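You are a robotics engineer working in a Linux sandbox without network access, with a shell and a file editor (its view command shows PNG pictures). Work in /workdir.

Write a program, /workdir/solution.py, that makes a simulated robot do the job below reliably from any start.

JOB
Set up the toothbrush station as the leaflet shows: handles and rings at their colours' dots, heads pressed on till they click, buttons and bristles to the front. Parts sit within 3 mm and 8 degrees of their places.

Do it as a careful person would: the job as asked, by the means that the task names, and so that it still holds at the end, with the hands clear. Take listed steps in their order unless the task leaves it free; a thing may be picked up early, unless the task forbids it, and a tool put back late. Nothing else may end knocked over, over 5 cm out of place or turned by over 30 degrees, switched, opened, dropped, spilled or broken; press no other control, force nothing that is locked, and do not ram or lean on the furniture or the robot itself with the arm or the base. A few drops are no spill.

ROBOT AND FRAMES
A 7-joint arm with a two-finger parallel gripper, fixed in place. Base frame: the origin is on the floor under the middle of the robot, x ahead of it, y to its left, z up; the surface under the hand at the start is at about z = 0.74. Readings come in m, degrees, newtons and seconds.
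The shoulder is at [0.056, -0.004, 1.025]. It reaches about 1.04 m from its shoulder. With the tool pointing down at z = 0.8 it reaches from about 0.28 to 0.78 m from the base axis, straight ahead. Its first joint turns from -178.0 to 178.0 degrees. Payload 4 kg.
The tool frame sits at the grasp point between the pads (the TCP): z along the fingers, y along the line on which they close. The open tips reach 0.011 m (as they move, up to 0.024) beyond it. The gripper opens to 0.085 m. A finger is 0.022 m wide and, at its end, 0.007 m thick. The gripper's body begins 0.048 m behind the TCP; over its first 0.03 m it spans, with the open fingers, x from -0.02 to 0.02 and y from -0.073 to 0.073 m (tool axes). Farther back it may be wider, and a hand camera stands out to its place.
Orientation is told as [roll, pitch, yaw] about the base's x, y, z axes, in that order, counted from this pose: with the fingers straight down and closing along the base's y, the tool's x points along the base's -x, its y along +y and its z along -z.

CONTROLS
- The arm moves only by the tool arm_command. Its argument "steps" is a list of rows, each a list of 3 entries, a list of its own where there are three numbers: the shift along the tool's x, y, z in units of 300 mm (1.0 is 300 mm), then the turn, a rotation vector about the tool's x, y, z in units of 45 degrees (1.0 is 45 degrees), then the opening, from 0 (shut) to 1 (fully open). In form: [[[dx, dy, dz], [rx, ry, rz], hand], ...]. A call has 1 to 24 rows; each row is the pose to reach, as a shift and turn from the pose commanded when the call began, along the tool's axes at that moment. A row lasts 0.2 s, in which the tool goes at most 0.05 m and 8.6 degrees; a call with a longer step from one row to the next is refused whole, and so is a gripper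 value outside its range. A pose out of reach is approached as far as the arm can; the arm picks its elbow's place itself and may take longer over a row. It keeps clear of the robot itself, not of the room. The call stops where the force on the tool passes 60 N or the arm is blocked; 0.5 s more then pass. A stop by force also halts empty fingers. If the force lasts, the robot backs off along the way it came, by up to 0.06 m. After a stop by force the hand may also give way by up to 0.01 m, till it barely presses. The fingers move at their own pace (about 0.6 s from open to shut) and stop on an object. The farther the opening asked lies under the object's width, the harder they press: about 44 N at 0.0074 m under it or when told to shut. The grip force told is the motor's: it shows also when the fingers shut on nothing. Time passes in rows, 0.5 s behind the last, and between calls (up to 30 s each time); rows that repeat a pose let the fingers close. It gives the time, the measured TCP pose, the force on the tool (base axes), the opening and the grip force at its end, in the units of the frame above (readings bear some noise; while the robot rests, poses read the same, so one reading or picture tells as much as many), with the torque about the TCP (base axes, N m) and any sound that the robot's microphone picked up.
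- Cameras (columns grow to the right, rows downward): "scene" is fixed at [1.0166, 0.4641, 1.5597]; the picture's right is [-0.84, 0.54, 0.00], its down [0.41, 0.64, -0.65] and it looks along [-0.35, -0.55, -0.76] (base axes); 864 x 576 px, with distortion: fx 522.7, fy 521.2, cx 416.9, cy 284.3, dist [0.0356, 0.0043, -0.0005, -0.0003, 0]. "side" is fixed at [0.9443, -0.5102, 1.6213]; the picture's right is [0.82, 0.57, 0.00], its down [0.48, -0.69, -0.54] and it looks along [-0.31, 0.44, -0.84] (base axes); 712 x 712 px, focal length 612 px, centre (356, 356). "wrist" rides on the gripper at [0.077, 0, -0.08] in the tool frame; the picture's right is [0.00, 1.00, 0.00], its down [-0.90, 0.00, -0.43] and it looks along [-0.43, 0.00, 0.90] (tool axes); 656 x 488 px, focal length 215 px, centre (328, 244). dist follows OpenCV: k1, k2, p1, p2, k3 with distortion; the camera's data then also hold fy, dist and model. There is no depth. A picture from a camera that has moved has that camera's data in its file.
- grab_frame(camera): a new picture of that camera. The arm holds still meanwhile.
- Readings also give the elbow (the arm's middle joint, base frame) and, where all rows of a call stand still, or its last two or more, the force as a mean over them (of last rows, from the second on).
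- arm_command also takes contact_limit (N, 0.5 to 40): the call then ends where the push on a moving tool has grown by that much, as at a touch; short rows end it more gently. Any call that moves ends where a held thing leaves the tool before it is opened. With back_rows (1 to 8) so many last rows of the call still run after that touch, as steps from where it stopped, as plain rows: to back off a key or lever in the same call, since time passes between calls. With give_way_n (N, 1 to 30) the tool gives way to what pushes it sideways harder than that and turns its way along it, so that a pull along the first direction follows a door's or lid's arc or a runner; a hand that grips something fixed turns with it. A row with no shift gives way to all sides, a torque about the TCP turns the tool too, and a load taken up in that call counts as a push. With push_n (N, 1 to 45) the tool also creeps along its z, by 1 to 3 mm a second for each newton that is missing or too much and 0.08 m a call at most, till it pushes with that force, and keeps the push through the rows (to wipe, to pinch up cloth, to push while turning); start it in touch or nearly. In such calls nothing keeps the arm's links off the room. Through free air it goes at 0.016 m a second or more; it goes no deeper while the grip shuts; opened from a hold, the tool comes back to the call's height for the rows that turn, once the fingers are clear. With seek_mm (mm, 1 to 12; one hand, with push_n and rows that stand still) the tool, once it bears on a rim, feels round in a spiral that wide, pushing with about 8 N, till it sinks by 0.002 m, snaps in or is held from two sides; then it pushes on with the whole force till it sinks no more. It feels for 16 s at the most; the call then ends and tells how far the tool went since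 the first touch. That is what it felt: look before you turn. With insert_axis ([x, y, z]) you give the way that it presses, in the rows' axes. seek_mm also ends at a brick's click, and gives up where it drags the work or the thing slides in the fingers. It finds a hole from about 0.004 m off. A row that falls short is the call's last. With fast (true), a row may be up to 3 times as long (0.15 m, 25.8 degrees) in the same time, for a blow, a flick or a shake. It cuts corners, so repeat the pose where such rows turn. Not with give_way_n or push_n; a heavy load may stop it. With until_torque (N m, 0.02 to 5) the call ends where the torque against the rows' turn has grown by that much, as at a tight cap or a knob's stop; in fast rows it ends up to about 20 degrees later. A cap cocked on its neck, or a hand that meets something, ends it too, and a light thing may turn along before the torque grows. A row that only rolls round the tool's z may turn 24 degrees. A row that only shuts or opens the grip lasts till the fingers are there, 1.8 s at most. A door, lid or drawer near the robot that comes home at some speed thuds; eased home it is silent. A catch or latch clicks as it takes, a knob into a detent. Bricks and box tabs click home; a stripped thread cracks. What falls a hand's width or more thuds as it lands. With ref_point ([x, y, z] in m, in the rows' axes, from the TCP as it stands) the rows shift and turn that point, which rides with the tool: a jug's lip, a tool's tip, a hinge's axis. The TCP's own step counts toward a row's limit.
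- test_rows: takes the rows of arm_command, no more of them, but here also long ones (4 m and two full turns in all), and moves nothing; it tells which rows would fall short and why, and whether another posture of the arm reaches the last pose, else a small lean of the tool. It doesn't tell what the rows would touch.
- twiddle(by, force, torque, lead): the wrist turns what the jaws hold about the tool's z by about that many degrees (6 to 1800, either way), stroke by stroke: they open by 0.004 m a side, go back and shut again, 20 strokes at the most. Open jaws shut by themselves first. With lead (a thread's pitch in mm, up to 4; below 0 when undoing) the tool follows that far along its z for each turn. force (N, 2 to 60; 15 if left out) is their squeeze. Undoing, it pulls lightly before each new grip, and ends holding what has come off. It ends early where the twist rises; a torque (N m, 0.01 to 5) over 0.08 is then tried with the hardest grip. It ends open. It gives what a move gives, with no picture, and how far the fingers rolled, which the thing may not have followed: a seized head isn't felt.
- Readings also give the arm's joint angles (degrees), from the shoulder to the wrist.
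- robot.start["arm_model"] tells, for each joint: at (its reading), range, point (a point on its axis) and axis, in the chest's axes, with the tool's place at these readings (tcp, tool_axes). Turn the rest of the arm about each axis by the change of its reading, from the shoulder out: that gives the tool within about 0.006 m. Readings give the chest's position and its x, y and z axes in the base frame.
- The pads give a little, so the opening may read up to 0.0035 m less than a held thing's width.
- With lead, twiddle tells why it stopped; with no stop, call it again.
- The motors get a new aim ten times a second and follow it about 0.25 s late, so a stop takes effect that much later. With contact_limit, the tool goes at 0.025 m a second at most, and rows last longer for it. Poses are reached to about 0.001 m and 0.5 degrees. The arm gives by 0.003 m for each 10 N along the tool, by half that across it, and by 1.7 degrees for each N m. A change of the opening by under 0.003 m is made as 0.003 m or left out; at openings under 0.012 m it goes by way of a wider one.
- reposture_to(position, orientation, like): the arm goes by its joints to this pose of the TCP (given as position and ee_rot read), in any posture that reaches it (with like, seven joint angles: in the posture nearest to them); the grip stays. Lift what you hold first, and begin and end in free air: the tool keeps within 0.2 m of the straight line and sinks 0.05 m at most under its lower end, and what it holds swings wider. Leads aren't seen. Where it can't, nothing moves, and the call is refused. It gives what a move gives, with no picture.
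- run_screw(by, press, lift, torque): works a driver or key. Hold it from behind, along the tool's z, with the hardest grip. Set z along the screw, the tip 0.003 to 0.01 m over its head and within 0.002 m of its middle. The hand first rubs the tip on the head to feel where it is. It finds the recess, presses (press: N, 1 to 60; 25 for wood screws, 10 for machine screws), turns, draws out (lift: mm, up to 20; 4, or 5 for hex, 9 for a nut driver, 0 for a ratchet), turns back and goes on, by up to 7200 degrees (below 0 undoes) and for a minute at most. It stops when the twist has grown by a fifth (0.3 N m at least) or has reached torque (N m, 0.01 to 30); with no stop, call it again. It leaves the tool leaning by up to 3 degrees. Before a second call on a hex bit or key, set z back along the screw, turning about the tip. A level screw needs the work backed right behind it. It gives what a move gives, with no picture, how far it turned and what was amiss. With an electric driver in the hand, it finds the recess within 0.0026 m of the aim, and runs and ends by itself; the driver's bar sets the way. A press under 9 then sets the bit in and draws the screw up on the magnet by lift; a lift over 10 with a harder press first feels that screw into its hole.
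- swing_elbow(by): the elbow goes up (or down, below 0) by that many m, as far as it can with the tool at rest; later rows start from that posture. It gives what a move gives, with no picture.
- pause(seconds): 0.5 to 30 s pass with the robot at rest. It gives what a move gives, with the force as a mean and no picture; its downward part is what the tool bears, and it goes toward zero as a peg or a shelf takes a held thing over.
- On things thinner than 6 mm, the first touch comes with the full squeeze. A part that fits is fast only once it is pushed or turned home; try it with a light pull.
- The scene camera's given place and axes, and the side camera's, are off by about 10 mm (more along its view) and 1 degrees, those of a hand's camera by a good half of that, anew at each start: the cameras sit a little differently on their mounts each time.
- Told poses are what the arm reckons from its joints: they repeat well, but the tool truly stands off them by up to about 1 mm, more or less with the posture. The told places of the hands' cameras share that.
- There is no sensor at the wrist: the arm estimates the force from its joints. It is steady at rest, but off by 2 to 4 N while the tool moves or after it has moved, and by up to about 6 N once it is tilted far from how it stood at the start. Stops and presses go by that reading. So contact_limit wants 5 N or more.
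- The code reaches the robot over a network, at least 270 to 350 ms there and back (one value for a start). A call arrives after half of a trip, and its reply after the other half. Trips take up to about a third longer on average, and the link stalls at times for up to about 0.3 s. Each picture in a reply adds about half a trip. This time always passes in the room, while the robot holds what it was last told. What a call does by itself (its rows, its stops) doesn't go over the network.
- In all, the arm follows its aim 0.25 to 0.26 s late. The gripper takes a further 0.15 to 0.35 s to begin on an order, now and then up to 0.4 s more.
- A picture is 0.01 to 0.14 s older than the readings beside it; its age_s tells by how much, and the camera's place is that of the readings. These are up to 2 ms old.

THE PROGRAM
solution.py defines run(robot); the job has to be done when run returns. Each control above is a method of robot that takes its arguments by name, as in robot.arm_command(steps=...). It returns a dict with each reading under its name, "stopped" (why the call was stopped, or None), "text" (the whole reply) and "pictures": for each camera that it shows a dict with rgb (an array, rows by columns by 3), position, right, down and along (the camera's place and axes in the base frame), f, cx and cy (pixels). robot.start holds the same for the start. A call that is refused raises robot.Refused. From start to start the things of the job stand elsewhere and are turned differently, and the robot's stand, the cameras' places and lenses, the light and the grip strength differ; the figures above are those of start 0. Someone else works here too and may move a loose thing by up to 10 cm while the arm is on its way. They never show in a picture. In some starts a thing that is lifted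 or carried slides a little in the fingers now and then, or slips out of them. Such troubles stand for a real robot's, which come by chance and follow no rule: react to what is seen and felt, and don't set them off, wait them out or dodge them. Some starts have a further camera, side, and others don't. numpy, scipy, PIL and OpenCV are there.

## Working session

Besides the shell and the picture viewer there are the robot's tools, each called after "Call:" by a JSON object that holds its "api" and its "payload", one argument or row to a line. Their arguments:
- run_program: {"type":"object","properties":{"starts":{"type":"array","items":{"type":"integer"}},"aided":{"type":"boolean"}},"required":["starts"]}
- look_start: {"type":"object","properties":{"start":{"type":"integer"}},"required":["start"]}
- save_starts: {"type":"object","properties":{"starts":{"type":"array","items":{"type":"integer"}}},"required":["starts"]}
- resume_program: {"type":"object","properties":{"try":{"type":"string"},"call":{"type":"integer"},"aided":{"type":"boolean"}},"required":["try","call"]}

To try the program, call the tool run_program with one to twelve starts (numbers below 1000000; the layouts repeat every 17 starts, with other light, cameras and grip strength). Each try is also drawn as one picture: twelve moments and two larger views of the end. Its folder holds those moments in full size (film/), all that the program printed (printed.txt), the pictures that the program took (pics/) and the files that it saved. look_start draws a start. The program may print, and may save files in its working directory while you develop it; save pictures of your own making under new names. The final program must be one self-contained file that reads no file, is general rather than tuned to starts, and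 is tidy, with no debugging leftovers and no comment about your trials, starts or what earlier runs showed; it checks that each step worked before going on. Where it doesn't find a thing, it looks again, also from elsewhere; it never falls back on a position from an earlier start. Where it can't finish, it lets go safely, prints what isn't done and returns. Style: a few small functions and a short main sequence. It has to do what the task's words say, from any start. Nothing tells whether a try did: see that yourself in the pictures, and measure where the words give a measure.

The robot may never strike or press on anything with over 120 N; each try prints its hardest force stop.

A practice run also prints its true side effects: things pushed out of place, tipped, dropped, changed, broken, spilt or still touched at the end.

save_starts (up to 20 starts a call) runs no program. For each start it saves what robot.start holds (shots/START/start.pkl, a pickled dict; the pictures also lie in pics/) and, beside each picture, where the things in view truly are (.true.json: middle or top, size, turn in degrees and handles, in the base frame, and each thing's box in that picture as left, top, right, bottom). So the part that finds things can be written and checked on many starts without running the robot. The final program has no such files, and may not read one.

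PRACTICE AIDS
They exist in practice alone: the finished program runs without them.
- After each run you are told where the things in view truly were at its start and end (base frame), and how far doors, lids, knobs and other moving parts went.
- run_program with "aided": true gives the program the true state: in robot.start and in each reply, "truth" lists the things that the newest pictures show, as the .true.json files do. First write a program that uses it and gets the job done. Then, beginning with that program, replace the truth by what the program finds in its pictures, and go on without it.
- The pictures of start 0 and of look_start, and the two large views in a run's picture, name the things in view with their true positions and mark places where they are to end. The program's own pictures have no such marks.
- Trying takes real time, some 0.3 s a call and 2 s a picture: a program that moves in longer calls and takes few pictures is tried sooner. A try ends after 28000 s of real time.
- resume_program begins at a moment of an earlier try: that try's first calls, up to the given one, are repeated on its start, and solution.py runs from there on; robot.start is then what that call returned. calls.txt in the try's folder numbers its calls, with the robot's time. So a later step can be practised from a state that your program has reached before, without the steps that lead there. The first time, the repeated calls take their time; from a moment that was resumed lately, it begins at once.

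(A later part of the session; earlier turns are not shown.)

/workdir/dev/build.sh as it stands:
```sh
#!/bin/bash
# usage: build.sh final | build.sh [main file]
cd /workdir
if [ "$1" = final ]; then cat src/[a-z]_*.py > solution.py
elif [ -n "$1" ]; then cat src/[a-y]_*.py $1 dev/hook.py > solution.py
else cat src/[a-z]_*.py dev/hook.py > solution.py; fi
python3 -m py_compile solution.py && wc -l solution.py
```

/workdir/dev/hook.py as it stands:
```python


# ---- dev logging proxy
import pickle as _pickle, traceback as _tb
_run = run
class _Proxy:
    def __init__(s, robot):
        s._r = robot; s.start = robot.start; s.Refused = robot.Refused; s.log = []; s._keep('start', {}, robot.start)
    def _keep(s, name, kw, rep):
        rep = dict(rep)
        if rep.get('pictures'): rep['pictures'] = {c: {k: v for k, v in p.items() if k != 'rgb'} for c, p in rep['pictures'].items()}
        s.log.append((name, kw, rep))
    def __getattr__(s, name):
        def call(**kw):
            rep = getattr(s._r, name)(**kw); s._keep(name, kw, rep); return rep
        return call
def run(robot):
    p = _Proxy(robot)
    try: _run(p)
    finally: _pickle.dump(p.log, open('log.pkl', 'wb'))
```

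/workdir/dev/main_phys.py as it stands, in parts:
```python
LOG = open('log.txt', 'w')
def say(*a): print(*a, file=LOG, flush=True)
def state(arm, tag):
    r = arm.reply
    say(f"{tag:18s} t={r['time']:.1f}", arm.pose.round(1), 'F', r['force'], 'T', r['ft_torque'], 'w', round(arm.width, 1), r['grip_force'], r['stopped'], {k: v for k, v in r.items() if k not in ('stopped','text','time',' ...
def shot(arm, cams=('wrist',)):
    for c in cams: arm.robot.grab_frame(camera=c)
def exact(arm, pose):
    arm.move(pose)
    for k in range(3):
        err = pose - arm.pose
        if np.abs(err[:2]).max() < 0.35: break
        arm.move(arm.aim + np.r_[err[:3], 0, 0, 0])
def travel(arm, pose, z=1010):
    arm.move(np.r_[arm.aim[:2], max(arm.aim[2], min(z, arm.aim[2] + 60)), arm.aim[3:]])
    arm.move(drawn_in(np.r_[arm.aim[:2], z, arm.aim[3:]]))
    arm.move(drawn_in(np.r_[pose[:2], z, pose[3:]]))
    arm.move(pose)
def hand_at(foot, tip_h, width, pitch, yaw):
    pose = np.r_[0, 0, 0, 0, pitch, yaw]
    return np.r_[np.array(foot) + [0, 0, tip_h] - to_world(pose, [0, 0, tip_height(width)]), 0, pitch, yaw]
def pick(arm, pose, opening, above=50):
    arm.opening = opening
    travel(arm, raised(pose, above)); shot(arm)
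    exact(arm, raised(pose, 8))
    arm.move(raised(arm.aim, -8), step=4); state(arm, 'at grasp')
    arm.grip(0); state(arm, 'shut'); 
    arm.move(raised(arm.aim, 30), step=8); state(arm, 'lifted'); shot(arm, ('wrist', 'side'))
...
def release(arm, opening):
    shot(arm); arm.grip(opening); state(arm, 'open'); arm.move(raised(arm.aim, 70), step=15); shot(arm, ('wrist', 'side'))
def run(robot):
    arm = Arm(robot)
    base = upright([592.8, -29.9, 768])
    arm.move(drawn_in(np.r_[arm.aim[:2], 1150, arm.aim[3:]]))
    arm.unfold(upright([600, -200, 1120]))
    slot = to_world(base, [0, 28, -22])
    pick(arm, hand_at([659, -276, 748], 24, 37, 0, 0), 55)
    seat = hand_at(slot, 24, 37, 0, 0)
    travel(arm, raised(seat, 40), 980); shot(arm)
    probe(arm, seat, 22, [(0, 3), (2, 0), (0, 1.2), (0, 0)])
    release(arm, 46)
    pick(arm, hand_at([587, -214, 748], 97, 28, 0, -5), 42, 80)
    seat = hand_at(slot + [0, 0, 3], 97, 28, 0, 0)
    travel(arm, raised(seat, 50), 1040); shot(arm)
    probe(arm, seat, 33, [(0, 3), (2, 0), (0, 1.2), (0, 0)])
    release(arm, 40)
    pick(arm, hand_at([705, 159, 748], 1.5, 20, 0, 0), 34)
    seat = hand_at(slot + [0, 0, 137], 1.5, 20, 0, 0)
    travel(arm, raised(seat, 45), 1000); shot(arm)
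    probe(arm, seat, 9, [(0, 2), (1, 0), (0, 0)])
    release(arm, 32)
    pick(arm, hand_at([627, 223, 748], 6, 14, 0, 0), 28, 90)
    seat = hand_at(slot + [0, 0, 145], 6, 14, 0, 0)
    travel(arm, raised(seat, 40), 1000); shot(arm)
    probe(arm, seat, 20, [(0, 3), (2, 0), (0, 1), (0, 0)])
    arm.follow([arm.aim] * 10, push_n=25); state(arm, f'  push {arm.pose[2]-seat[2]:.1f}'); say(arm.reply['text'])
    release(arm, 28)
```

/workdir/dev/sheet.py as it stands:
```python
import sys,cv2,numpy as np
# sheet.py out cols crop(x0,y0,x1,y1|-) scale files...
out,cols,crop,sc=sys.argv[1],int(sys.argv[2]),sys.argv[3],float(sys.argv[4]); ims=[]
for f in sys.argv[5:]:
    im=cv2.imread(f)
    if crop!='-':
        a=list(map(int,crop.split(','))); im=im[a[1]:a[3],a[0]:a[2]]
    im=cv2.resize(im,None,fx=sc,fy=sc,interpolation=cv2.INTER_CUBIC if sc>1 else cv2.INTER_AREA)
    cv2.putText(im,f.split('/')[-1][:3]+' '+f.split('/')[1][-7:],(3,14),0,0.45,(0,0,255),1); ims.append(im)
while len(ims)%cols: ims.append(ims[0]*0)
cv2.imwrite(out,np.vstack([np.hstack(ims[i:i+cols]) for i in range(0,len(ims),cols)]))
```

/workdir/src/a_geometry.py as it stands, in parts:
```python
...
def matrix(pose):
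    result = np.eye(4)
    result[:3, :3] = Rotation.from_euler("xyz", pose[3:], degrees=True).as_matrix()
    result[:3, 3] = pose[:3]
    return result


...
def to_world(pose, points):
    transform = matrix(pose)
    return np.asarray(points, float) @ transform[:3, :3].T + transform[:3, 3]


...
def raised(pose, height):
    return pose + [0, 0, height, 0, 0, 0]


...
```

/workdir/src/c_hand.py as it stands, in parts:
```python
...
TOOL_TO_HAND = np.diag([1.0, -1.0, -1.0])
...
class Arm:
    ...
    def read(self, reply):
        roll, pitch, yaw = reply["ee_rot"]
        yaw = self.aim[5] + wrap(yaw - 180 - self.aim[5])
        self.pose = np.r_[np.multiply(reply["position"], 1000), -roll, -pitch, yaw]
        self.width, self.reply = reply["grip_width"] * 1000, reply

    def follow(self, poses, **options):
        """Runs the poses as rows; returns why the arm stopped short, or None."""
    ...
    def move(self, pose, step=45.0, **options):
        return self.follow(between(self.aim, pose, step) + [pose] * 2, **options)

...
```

View /workdir/v/a.png

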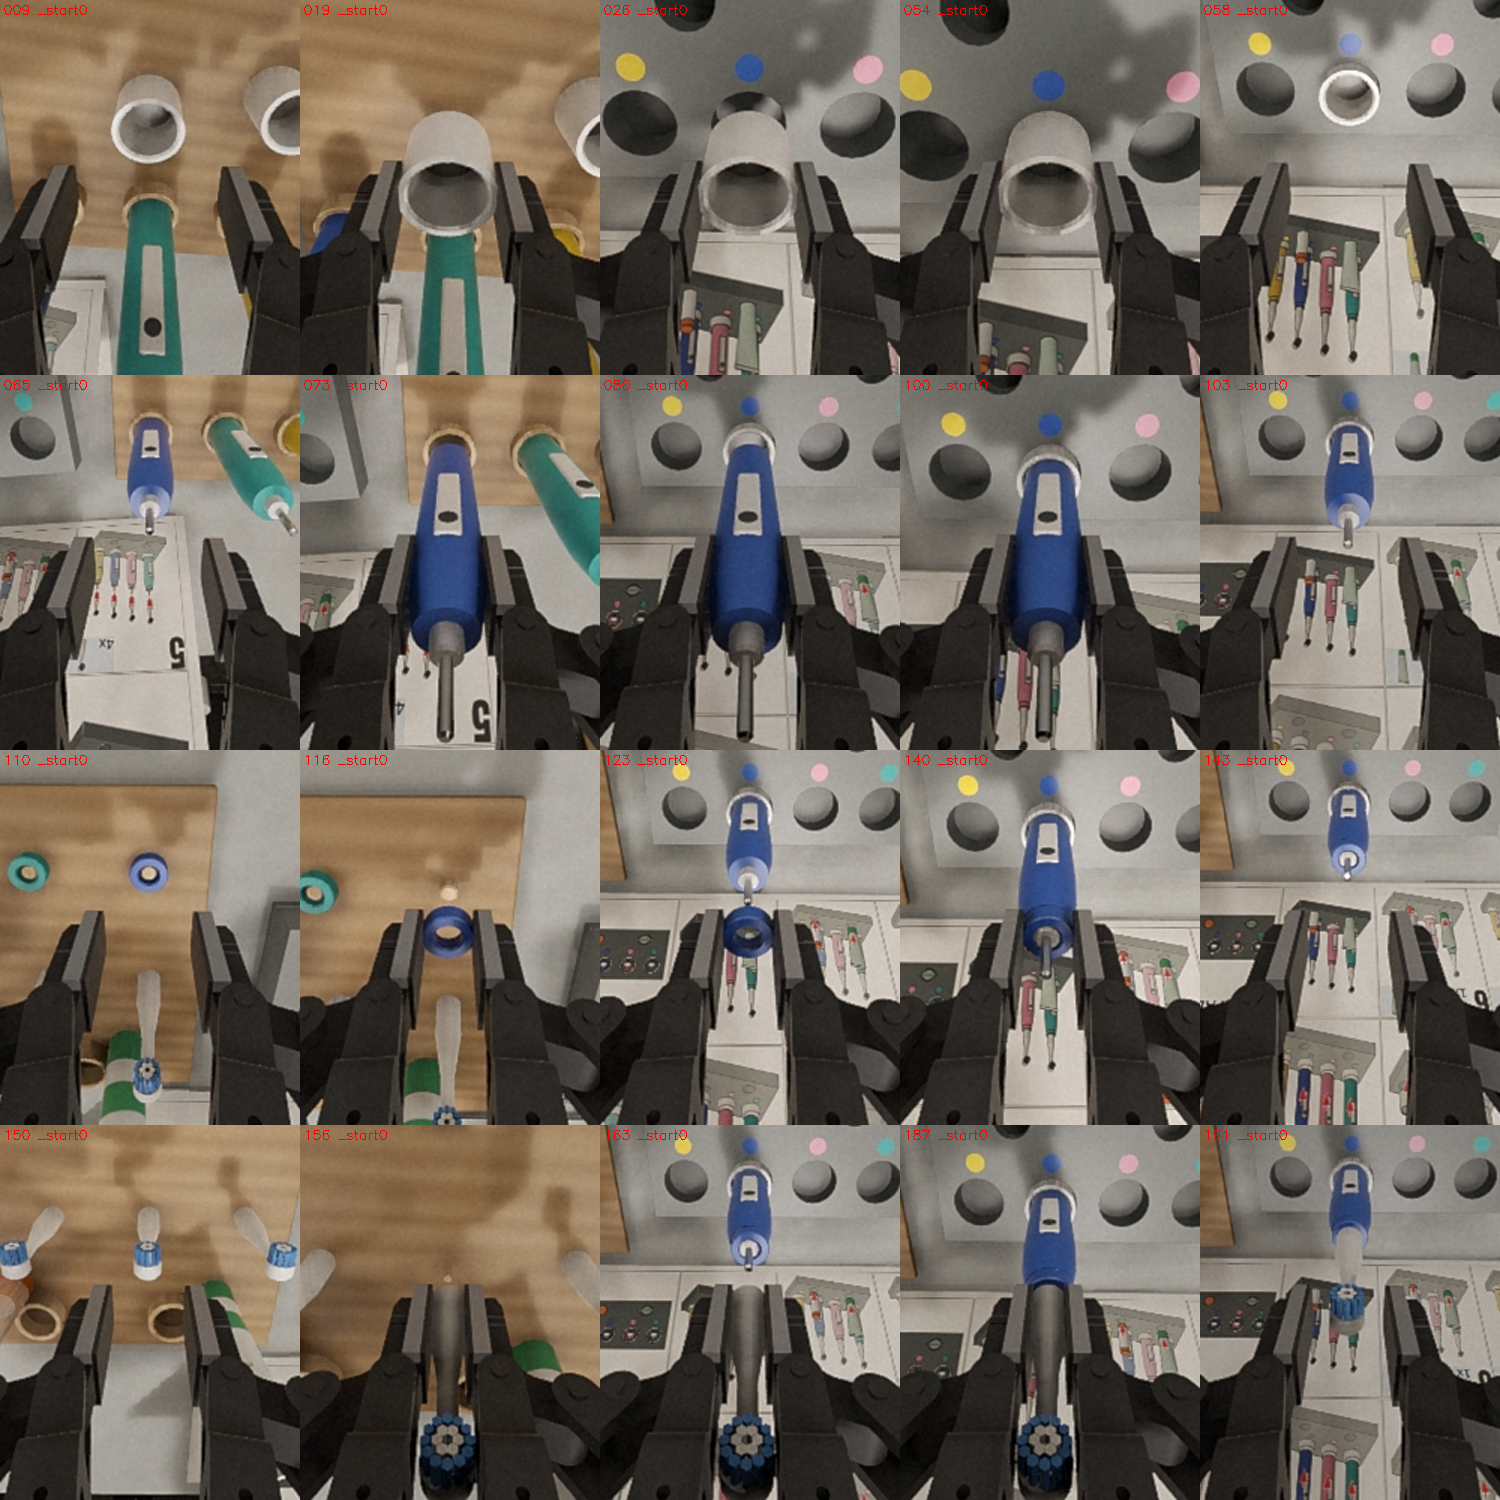

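```bash
cd /workdir
grep -o "heard.*" runs/006_start0/log.txt | cut -c1-80; python3 - <<'EOF'
import re
s=open('/workdir/dev/main_phys.py').read()
s=s.replace("LOG = open","np.set_printoptions(suppress=True, linewidth=200)\nLOG = open").replace("'stopped','text',","'stopped','text','mean force',\"joints allow a turn about the tool's z of\",")
s=s[:s.index("    slot = to_world")]+'''
    def seeks(seat, depth, offs):
        for d in offs:
            exact(arm, raised(seat, depth + 4) + [d[0], d[1], 0, 0, 0, 0]); state(arm, f'hover {d}')
            arm.move(raised(arm.aim, -depth - 7), step=2, contact_limit=6); state(arm, f'  guard {arm.pose[2]-seat[2]:.1f}')
            if arm.pose[2] - seat[2] > 3:
                axis = TOOL_TO_HAND @ matrix(arm.aim)[:3, :3].T @ [0, 0, -1]
                arm.follow([arm.aim] * 3, push_n=9, seek_mm=4, insert_axis=axis.tolist()); state(arm, f'  seek {arm.pose[2]-seat[2]:.1f}'); shot(arm)
            if d is not offs[-1]: arm.move(np.r_[arm.aim[:2], seat[2] + depth + 4, arm.aim[3:]], step=10)
    slot = to_world(base, [0, 28, -22])
    pick(arm, hand_at([659, -276, 748], 27, 37, -15, 0), 55)
    seat = hand_at(slot, 27, 37, -15, 0)
    travel(arm, raised(seat, 40), 980); shot(arm)
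    seeks(seat, 22, [(0, 3), (2, 0), (-2, -1), (0, -1), (1, 0), (-1, 0), (0, 1), (0, 0)])
    release(arm, 46)
    pick(arm, hand_at([572, 321, 748], 68, 24, 0, 0), 42, 60)
    seat = hand_at(to_world(base, [61, 56, -22]), 68, 24, 0, 0)
    travel(arm, raised(seat, 45), 1000); shot(arm)
    seeks(seat, 22, [(0, 3), (2, 0), (0, -1), (0, 0)])
    release(arm, 40)
    pick(arm, hand_at([562, 174, 748], 112, 4, 0, 38), 26, 60)
    seat = hand_at(to_world(base, [61, -56, -22]), 112, 4, 0, -90)
    travel(arm, raised(seat, 45), 1030); shot(arm)
    seeks(seat, 22, [(0, 3), (2, 0), (0, -1), (0, 0)])
    release(arm, 26)
'''
open('/workdir/dev/main_phys2.py','w').write(s)
EOF
dev/build.sh dev/main_phys2.py
```

```text
heard': 'snap'}
heard: snap
535 solution.py
```

Call:
{"api": "run_program", "payload": {
  "starts": [0]
}}

```text
start 0: the program ran to its end; ended at 378 s after 160 calls; force stops 1, the hardest at 72 N; side effects: none; picture: runs/007_start0/film.png
truly, at the start (base frame, m): drip cup middle [0.633, -0.423, 0.766], turned -92.0 degrees; teal brush handle middle [0.582, -0.278, 0.829], turned 85.0 degrees; teal marker ring middle [0.705, 0.223, 0.752], turned 90.0 degrees; drip cup middle [0.692, -0.413, 0.766], turned 24.0 degrees; pink brush handle middle [0.571, -0.405, 0.829], turned 85.0 degrees; pink marker ring middle [0.705, 0.351, 0.752], turned 90.0 degrees; drip cup middle [0.659, -0.276, 0.766], turned -177.0 degrees; blue brush handle middle [0.587, -0.214, 0.829], turned 85.0 degrees; blue marker ring middle [0.705, 0.159, 0.752], turned 90.0 degrees; drip cup middle [0.665, -0.351, 0.766], turned -8.0 degrees; yellow brush handle middle [0.577, -0.342, 0.829], turned 85.0 degrees; yellow marker ring middle [0.712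, 0.3, 0.752], turned -65.0 degrees; mint toothpaste tube middle [0.562, 0.174, 0.811], turned 128.0 degrees; sand timer middle [0.572, 0.321, 0.79], turned 134.0 degrees; brush head middle [0.627, 0.159, 0.784], turned 90.0 degrees; brush head middle [0.627, 0.223, 0.784], turned 90.0 degrees
truly, at the end (base frame, m): drip cup middle [0.633, -0.423, 0.766], turned -92.0 degrees; teal brush handle middle [0.582, -0.278, 0.829], turned 83.0 degrees; teal marker ring middle [0.705, 0.223, 0.752], turned 90.0 degrees; drip cup middle [0.692, -0.413, 0.766], turned 24.0 degrees; pink brush handle middle [0.571, -0.405, 0.829], turned 85.0 degrees; pink marker ring middle [0.705, 0.351, 0.752], turned 90.0 degrees; drip cup middle [0.593, -0.001, 0.775], turned 179.0 degrees; blue brush handle middle [0.587, -0.214, 0.829], turned 85.0 degrees; blue marker ring middle [0.705, 0.159, 0.752], turned 90.0 degrees; drip cup middle [0.665, -0.351, 0.766], turned -8.0 degrees; yellow brush handle middle [0.577, -0.342, 0.829], turned 85.0 degrees; yellow marker ring middle [0.712, 0.3, 0.752], turned -65.0 degrees; mint toothpaste tube middle [0.564, 0.173, 0.811], turned 128.0 degrees; sand timer middle [0.654, 0.027, 0.788], turned 125.0 degrees; brush head middle [0.628, 0.159, 0.784], turned 90.0 degrees; brush head middle [0.628, 0.223, 0.784], turned 90.0 degrees
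```

```bash
cd /workdir && cut -c1-420 runs/007_start0/log.txt | sed 's/  */ /g; s/the force on the tool changed by as much as was asked; the comm[^{]*//; s/T \[[^]]*\]//'
```

```text
at grasp t=26.2 [ 652.7 -275.9 797.5 -3.6 -14.4 0.3] F [0.1, 1.0, -1.0]  w 55.2 0.1 None {'stops so far': '1, the hardest at 72 N'}
shut t=28.2 [ 652.8 -275.9 797.9 -3.7 -14.4 0.3] F [1.3, 1.0, -1.1]  w 36.3 43.7 None {'stops so far': '1, the hardest at 72 N'}
lifted t=30.2 [ 653. -275.9 827.6 -3.7 -14.4 0.3] F [-1.2, -0.5, -0.9]  w 36.3 43.8 None {'stops so far': '1, the hardest at 72 N'}
hover (0, 3) t=41.6 [586.7 1.4 820.5 -0.3 -15.2 0.1] F [0.2, -0.6, -1.3]  w 36.3 43.4 None {'stops so far': '1, the hardest at 72 N'}
 guard 21.6 t=43.3 [586.3 1.5 817. -0.3 -15.2 0.1] F [-1.8, -0.3, -1.3]  w 36.3 43.6 stopped in row 4: {'stops so far': '1, the hardest at 72 N', 'stopped in row 4': "the force on the tool changed by as much as was asked; the commanded pose now lies on th
 seek 0.4 t=50.0 [586. -2.3 795.8 -0.6 -15.4 0.1] F [-1.6, 1.3, 0.9]  w 36.3 43.7 stopped in row 3: it sank and bears again, or is held from two sides; the commanded pose is now the measured one {'the tool went since the first touch': [-0.0009, -0.0039, -0.0209], 'stops so far': '1, the hardest at 72 N', 'stopped in row 3': 'it sank and bears again, or is held from two sides; the 
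hover (2, 0) t=58.1 [588.4 -1.7 822. 0.1 -15.3 0. ] F [-1.4, 1.0, -2.9]  w 36.3 43.4 None {'stops so far': '1, the hardest at 72 N'}
 guard 22.4 t=60.1 [589.6 -1.6 817.8 0.1 -15.3 -0.1] F [-1.2, -0.2, -0.7]  w 36.3 43.4 stopped in row 6: {'stops so far': '1, the hardest at 72 N', 'stopped in row 6': "the force on the tool changed by as much as was asked; the commanded pose now lies on t
 seek 19.5 t=77.6 [589.7 -1.1 814.9 0.1 -15. -0.3] F [-9.9, -0.8, 9.9]  w 36.0 42.4 None {'the tool went since the first touch': [0.0, 0.0005, -0.0029], 'stops so far': '1, the hardest at 72 N'}
hover (-2, -1) t=81.1 [584.5 -3.2 821.6 0.2 -15.1 -0.3] F [0.0, 1.1, -2.5]  w 36.0 43.1 None {'stops so far': '1, the hardest at 72 N'}
 guard 18.6 t=83.2 [584.8 -3.3 814. 0.2 -15. -0.3] F [-0.8, -0.2, -0.6]  w 36.0 43.2 stopped in row 7: {'stops so far': '1, the hardest at 72 N', 'stopped in row 7': "the force on the tool changed by as much as was asked; the commanded pose now lies on th
 seek 10.5 t=89.8 [581.6 -3.8 805.9 1.1 -15.5 0. ] F [-1.1, 0.8, -0.6]  w 36.0 42.7 stopped in row 3: it sank and bears again, or is held from two sides; the commanded pose is now the measured one {'the tool went since the first touch': [-0.0031, -0.0008, -0.0079], 'stops so far': '1, the hardest at 72 N', 'stopped in row 3': 'it sank and bears again, or is held from two sides; the 
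hover (0, -1) t=97.8 [587. -3.1 822.4 -0.2 -15.3 0. ] F [-2.2, -1.1, -1.8]  w 36.0 43.0 None {'stops so far': '1, the hardest at 72 N'}
 guard 18.5 t=100.1 [586.4 -2.8 813.9 -0.2 -15.2 0. ] F [-1.7, 1.3, -1.6]  w 36.0 42.5 stopped in row 7: {'stops so far': '1, the hardest at 72 N', 'stopped in row 7': "the force on the tool changed by as much as was asked; the commanded pose now lies on t
 seek 11.7 t=112.4 [580.5 -3.1 807.1 0.1 -15.2 1.6] F [-0.1, 0.0, -0.6]  w 36.0 42.6 stopped in row 3: it sank and bears again, or is held from two sides; the commanded pose is now the measured one {'the tool went since the first touch': [-0.0059, -0.0004, -0.0065], 'stops so far': '1, the hardest at 72 N', 'stopped in row 3': 'it sank and bears again, or is held from two sides; the 
hover (1, 0) t=116.0 [587.7 -1.8 820.7 0.1 -15.3 0.1] F [-0.9, -1.3, -0.6]  w 36.0 43.4 None {'stops so far': '1, the hardest at 72 N'}
 guard 17.9 t=118.3 [587.4 -2.2 813.3 0.1 -15.3 0.1] F [-2.0, 1.0, 0.0]  w 36.0 43.0 stopped in row 7: {'stops so far': '1, the hardest at 72 N', 'stopped in row 7': "the force on the tool changed by as much as was asked; the commanded pose now lies on th
 seek 13.4 t=135.8 [580. -3.6 808.8 -0.2 -17.4 3. ] F [-7.5, 2.5, 8.9]  w 36.0 42.6 None {'the tool went since the first touch': [-0.0074, -0.0013, -0.0042], 'stops so far': '1, the hardest at 72 N'}
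hover (-1, 0) t=143.8 [586.4 -1.9 821.5 -0.3 -15. 0. ] F [-0.2, -0.2, -0.6]  w 36.0 43.2 None {'stops so far': '1, the hardest at 72 N'}
 guard 16.5 t=146.2 [586. -1.8 811.9 -0.2 -15. 0. ] F [-0.9, -1.0, 1.0]  w 36.0 43.0 stopped in row 8: {'stops so far': '1, the hardest at 72 N', 'stopped in row 8': "the force on the tool changed by as much as was asked; the commanded pose now lies on the
 seek 11.0 t=163.7 [577.6 -0.2 806.4 -1. -16.7 0.6] F [-9.7, -7.4, 9.0]  w 36.0 42.6 None {'the tool went since the first touch': [-0.0084, 0.0017, -0.0052], 'stops so far': '1, the hardest at 72 N'}
hover (0, 1) t=170.2 [586.5 -1.1 821. 0.8 -14.9 0.1] F [-1.6, 0.6, -0.5]  w 36.0 42.1 None {'stops so far': '1, the hardest at 72 N'}
 guard 15.6 t=172.9 [586.7 -1.1 811. 0.7 -15.1 0. ] F [-2.9, 1.0, 0.5]  w 36.0 43.2 stopped in row 9: {'stops so far': '1, the hardest at 72 N', 'stopped in row 9': "the force on the tool changed by as much as was asked; the commanded pose now lies on the
 seek 9.2 t=183.5 [579.1 -0. 804.6 0.7 -16.6 -1.4] F [-1.5, 0.6, -1.0]  w 36.0 42.2 stopped in row 3: it sank and bears again, or is held from two sides; the commanded pose is now the measured one {'the tool went since the first touch': [-0.0077, 0.0009, -0.0061], 'stops so far': '1, the hardest at 72 N', 'stopped in row 3': 'it sank and bears again, or is held from two sides; the c
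hover (0, 0) t=187.2 [586.7 -2.1 821.5 0.1 -15. 0.1] F [-1.8, 0.0, -0.3]  w 36.0 42.9 None {'stops so far': '1, the hardest at 72 N'}
 guard 13.5 t=190.0 [585.9 -1.8 808.9 0.1 -14.9 0.1] F [-1.2, -0.4, -0.3]  w 36.0 42.9 stopped in row 10: {'stops so far': '1, the hardest at 72 N', 'stopped in row 10': "the force on the tool changed by as much as was asked; the commanded pose now lies on
 seek 6.9 t=206.1 [577.4 -1.3 802.3 0.3 -17.8 -0.8] F [-1.2, 0.5, 0.3]  w 36.0 43.1 stopped in row 3: it sank and bears again, or is held from two sides; the commanded pose is now the measured one {'the tool went since the first touch': [-0.0085, 0.0005, -0.0067], 'stops so far': '1, the hardest at 72 N', 'stopped in row 3': 'it sank and bears again, or is held from two sides; the c
open t=208.4 [577.4 -1.3 802.2 0.3 -17.8 -0.8] F [-0.8, 0.5, -0.6]  w 45.9 0.1 None {'stops so far': '1, the hardest at 72 N'}
at grasp t=228.0 [571.3 321.3 840.6 -0. -0. 0.2] F [-0.3, 0.5, -0.5]  w 41.8 0.2 None {'stops so far': '1, the hardest at 72 N'}
shut t=230.1 [571.4 321.4 841. 0.1 -0. 0.2] F [-0.3, 0.6, -0.3]  w 24.8 44.0 None {'stops so far': '1, the hardest at 72 N'}
lifted t=232.2 [571.9 321.5 870.6 -0. -0. 0.2] F [-0.7, -0.3, -1.1]  w 24.8 44.4 None {'stops so far': '1, the hardest at 72 N'}
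hover (0, 3) t=247.4 [653.4 29.7 864.7 0.1 -0. -0.2] F [-0.1, -0.9, 0.7]  w 24.5 43.4 None {'stops so far': '1, the hardest at 72 N'}
 guard 22.5 t=249.5 [653.9 29.6 860.8 0.1 -0. -0.2] F [0.9, -1.2, -0.2]  w 24.5 44.0 stopped in row 6: {'stops so far': '1, the hardest at 72 N', 'stopped in row 6': "the force on the tool changed by as much as was asked; the commanded pose now lies on th
 seek 0.3 t=256.3 [653.9 26.1 838.6 0.1 -0.9 -0.3] F [0.1, 0.2, -0.8]  w 24.5 43.5 stopped in row 3: it sank and bears again, or is held from two sides; the commanded pose is now the measured one {'the tool went since the first touch': [0.0001, -0.0037, -0.0219], 'stops so far': '1, the hardest at 72 N', 'stopped in row 3': 'it sank and bears again, or is held from two sides; the co
hover (2, 0) t=261.6 [655.9 26. 864.6 -0. -0.2 0.2] F [-2.4, -0.1, 0.3]  w 24.5 44.4 None {'stops so far': '1, the hardest at 72 N'}
 guard 19.9 t=263.7 [655.2 26.1 858.2 -0. -0.1 0.2] F [0.0, 1.8, -0.8]  w 24.5 43.5 stopped in row 6: {'stops so far': '1, the hardest at 72 N', 'stopped in row 6': "the force on the tool changed by as much as was asked; the commanded pose now lies on t
 seek -0.2 t=282.4 [656.1 26.7 838.1 -0.4 -0.2 -0.7] F [-1.9, -3.3, 7.1]  w 24.5 43.2 None {'the tool went since the first touch': [0.0005, 0.0004, -0.0005], 'stops so far': '1, the hardest at 72 N'}
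hover (0, -1) t=286.2 [654. 25.3 863.8 -0.2 0.1 0.1] F [-0.9, -0.6, 0.5]  w 24.5 44.2 None {'stops so far': '1, the hardest at 72 N'}
 guard -0.3 t=290.4 [654.2 25.5 838. -0.1 -0.5 0.1] F [1.4, 0.9, 1.6]  w 24.5 43.2 stopped in row 16: {'stops so far': '1, the hardest at 72 N', 'stopped in row 16': "the force on the tool changed by as much as was asked; the commanded pose now lies on t
hover (0, 0) t=298.0 [653.9 25.6 864.5 0.1 -0. 0.1] F [-0.6, 0.4, -1.2]  w 24.5 43.6 None {'stops so far': '1, the hardest at 72 N'}
 guard -0.1 t=302.3 [654.5 26.4 838.2 0.1 -0.2 0.1] F [-0.5, 1.0, 3.2]  w 24.5 43.9 None {'stops so far': '1, the hardest at 72 N'}
open t=304.7 [654.6 26.3 838.2 0.1 -0.1 0.1] F [-0.8, 0.6, -1.6]  w 40.3 0.1 None {'stops so far': '1, the hardest at 72 N'}
at grasp t=324.1 [564.7 176.2 898.1 -0.2 -2. 38. ] F [-4.1, 1.1, 46.9]  w 24.8 7.1 None {'stops so far': '1, the hardest at 72 N'}
shut t=326.4 [564.2 177.5 899.2 -0.4 -2.2 38. ] F [-4.7, 2.4, 49.3]  w 0.0 33.5 None {'stops so far': '1, the hardest at 72 N'}
lifted t=328.4 [560.1 172.5 899.9 -0. 0.1 37.9] F [-0.5, 1.6, 6.6]  w 0.0 34.5 None {'stops so far': '1, the hardest at 72 N'}
hover (0, 3) t=345.4 [654.3 -82.2 908.3 -0. 0.1 -90.1] F [-1.1, -1.3, -0.8]  w 0.0 26.2 None {'stops so far': '1, the hardest at 72 N'}
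 guard -3.2 t=349.6 [654. -82.2 879.3 -0. 0.1 -90.1] F [0.6, -0.8, 0.3]  w 0.0 26.5 None {'stops so far': '1, the hardest at 72 N'}
hover (2, 0) t=353.0 [655.7 -86.1 908.4 -0. 0.1 -90.1] F [0.0, -1.0, -1.2]  w 0.0 26.6 None {'stops so far': '1, the hardest at 72 N'}
 guard -3.5 t=357.2 [655.6 -85.9 879. -0. 0.1 -90.1] F [-1.2, -0.6, -0.3]  w 0.0 26.7 None {'stops so far': '1, the hardest at 72 N'}
hover (0, -1) t=360.5 [654. -87. 908.5 -0. 0.1 -90.1] F [-0.6, 0.9, -1.4]  w 0.0 26.9 None {'stops so far': '1, the hardest at 72 N'}
 guard -3.3 t=364.8 [654.1 -87.1 879.2 -0. 0.1 -90.1] F [-2.4, 0.9, -0.1]  w 0.0 26.8 None {'stops so far': '1, the hardest at 72 N'}
hover (0, 0) t=368.1 [653.6 -86.1 908.6 -0. 0.1 -90.1] F [-1.3, 1.6, -1.8]  w 0.0 26.7 None {'stops so far': '1, the hardest at 72 N'}
 guard -3.0 t=372.4 [653.8 -86.2 879.5 -0. 0.1 -90.1] F [0.5, 0.7, 0.2]  w 0.0 27.0 None {'stops so far': '1, the hardest at 72 N'}
open t=374.4 [653.9 -86.2 879.7 -0. 0.1 -90.1] F [0.6, 0.7, 0.3]  w 26.0 0.2 None {'stops so far': '1, the hardest at 72 N'}
```

```bash
cd /workdir && python3 dev/sheet.py v/a.png 8 228,170,428,420 1 $(ls runs/007_start0/pics/*wrist.png | tail -n +2)
```

```text
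(no output)
```

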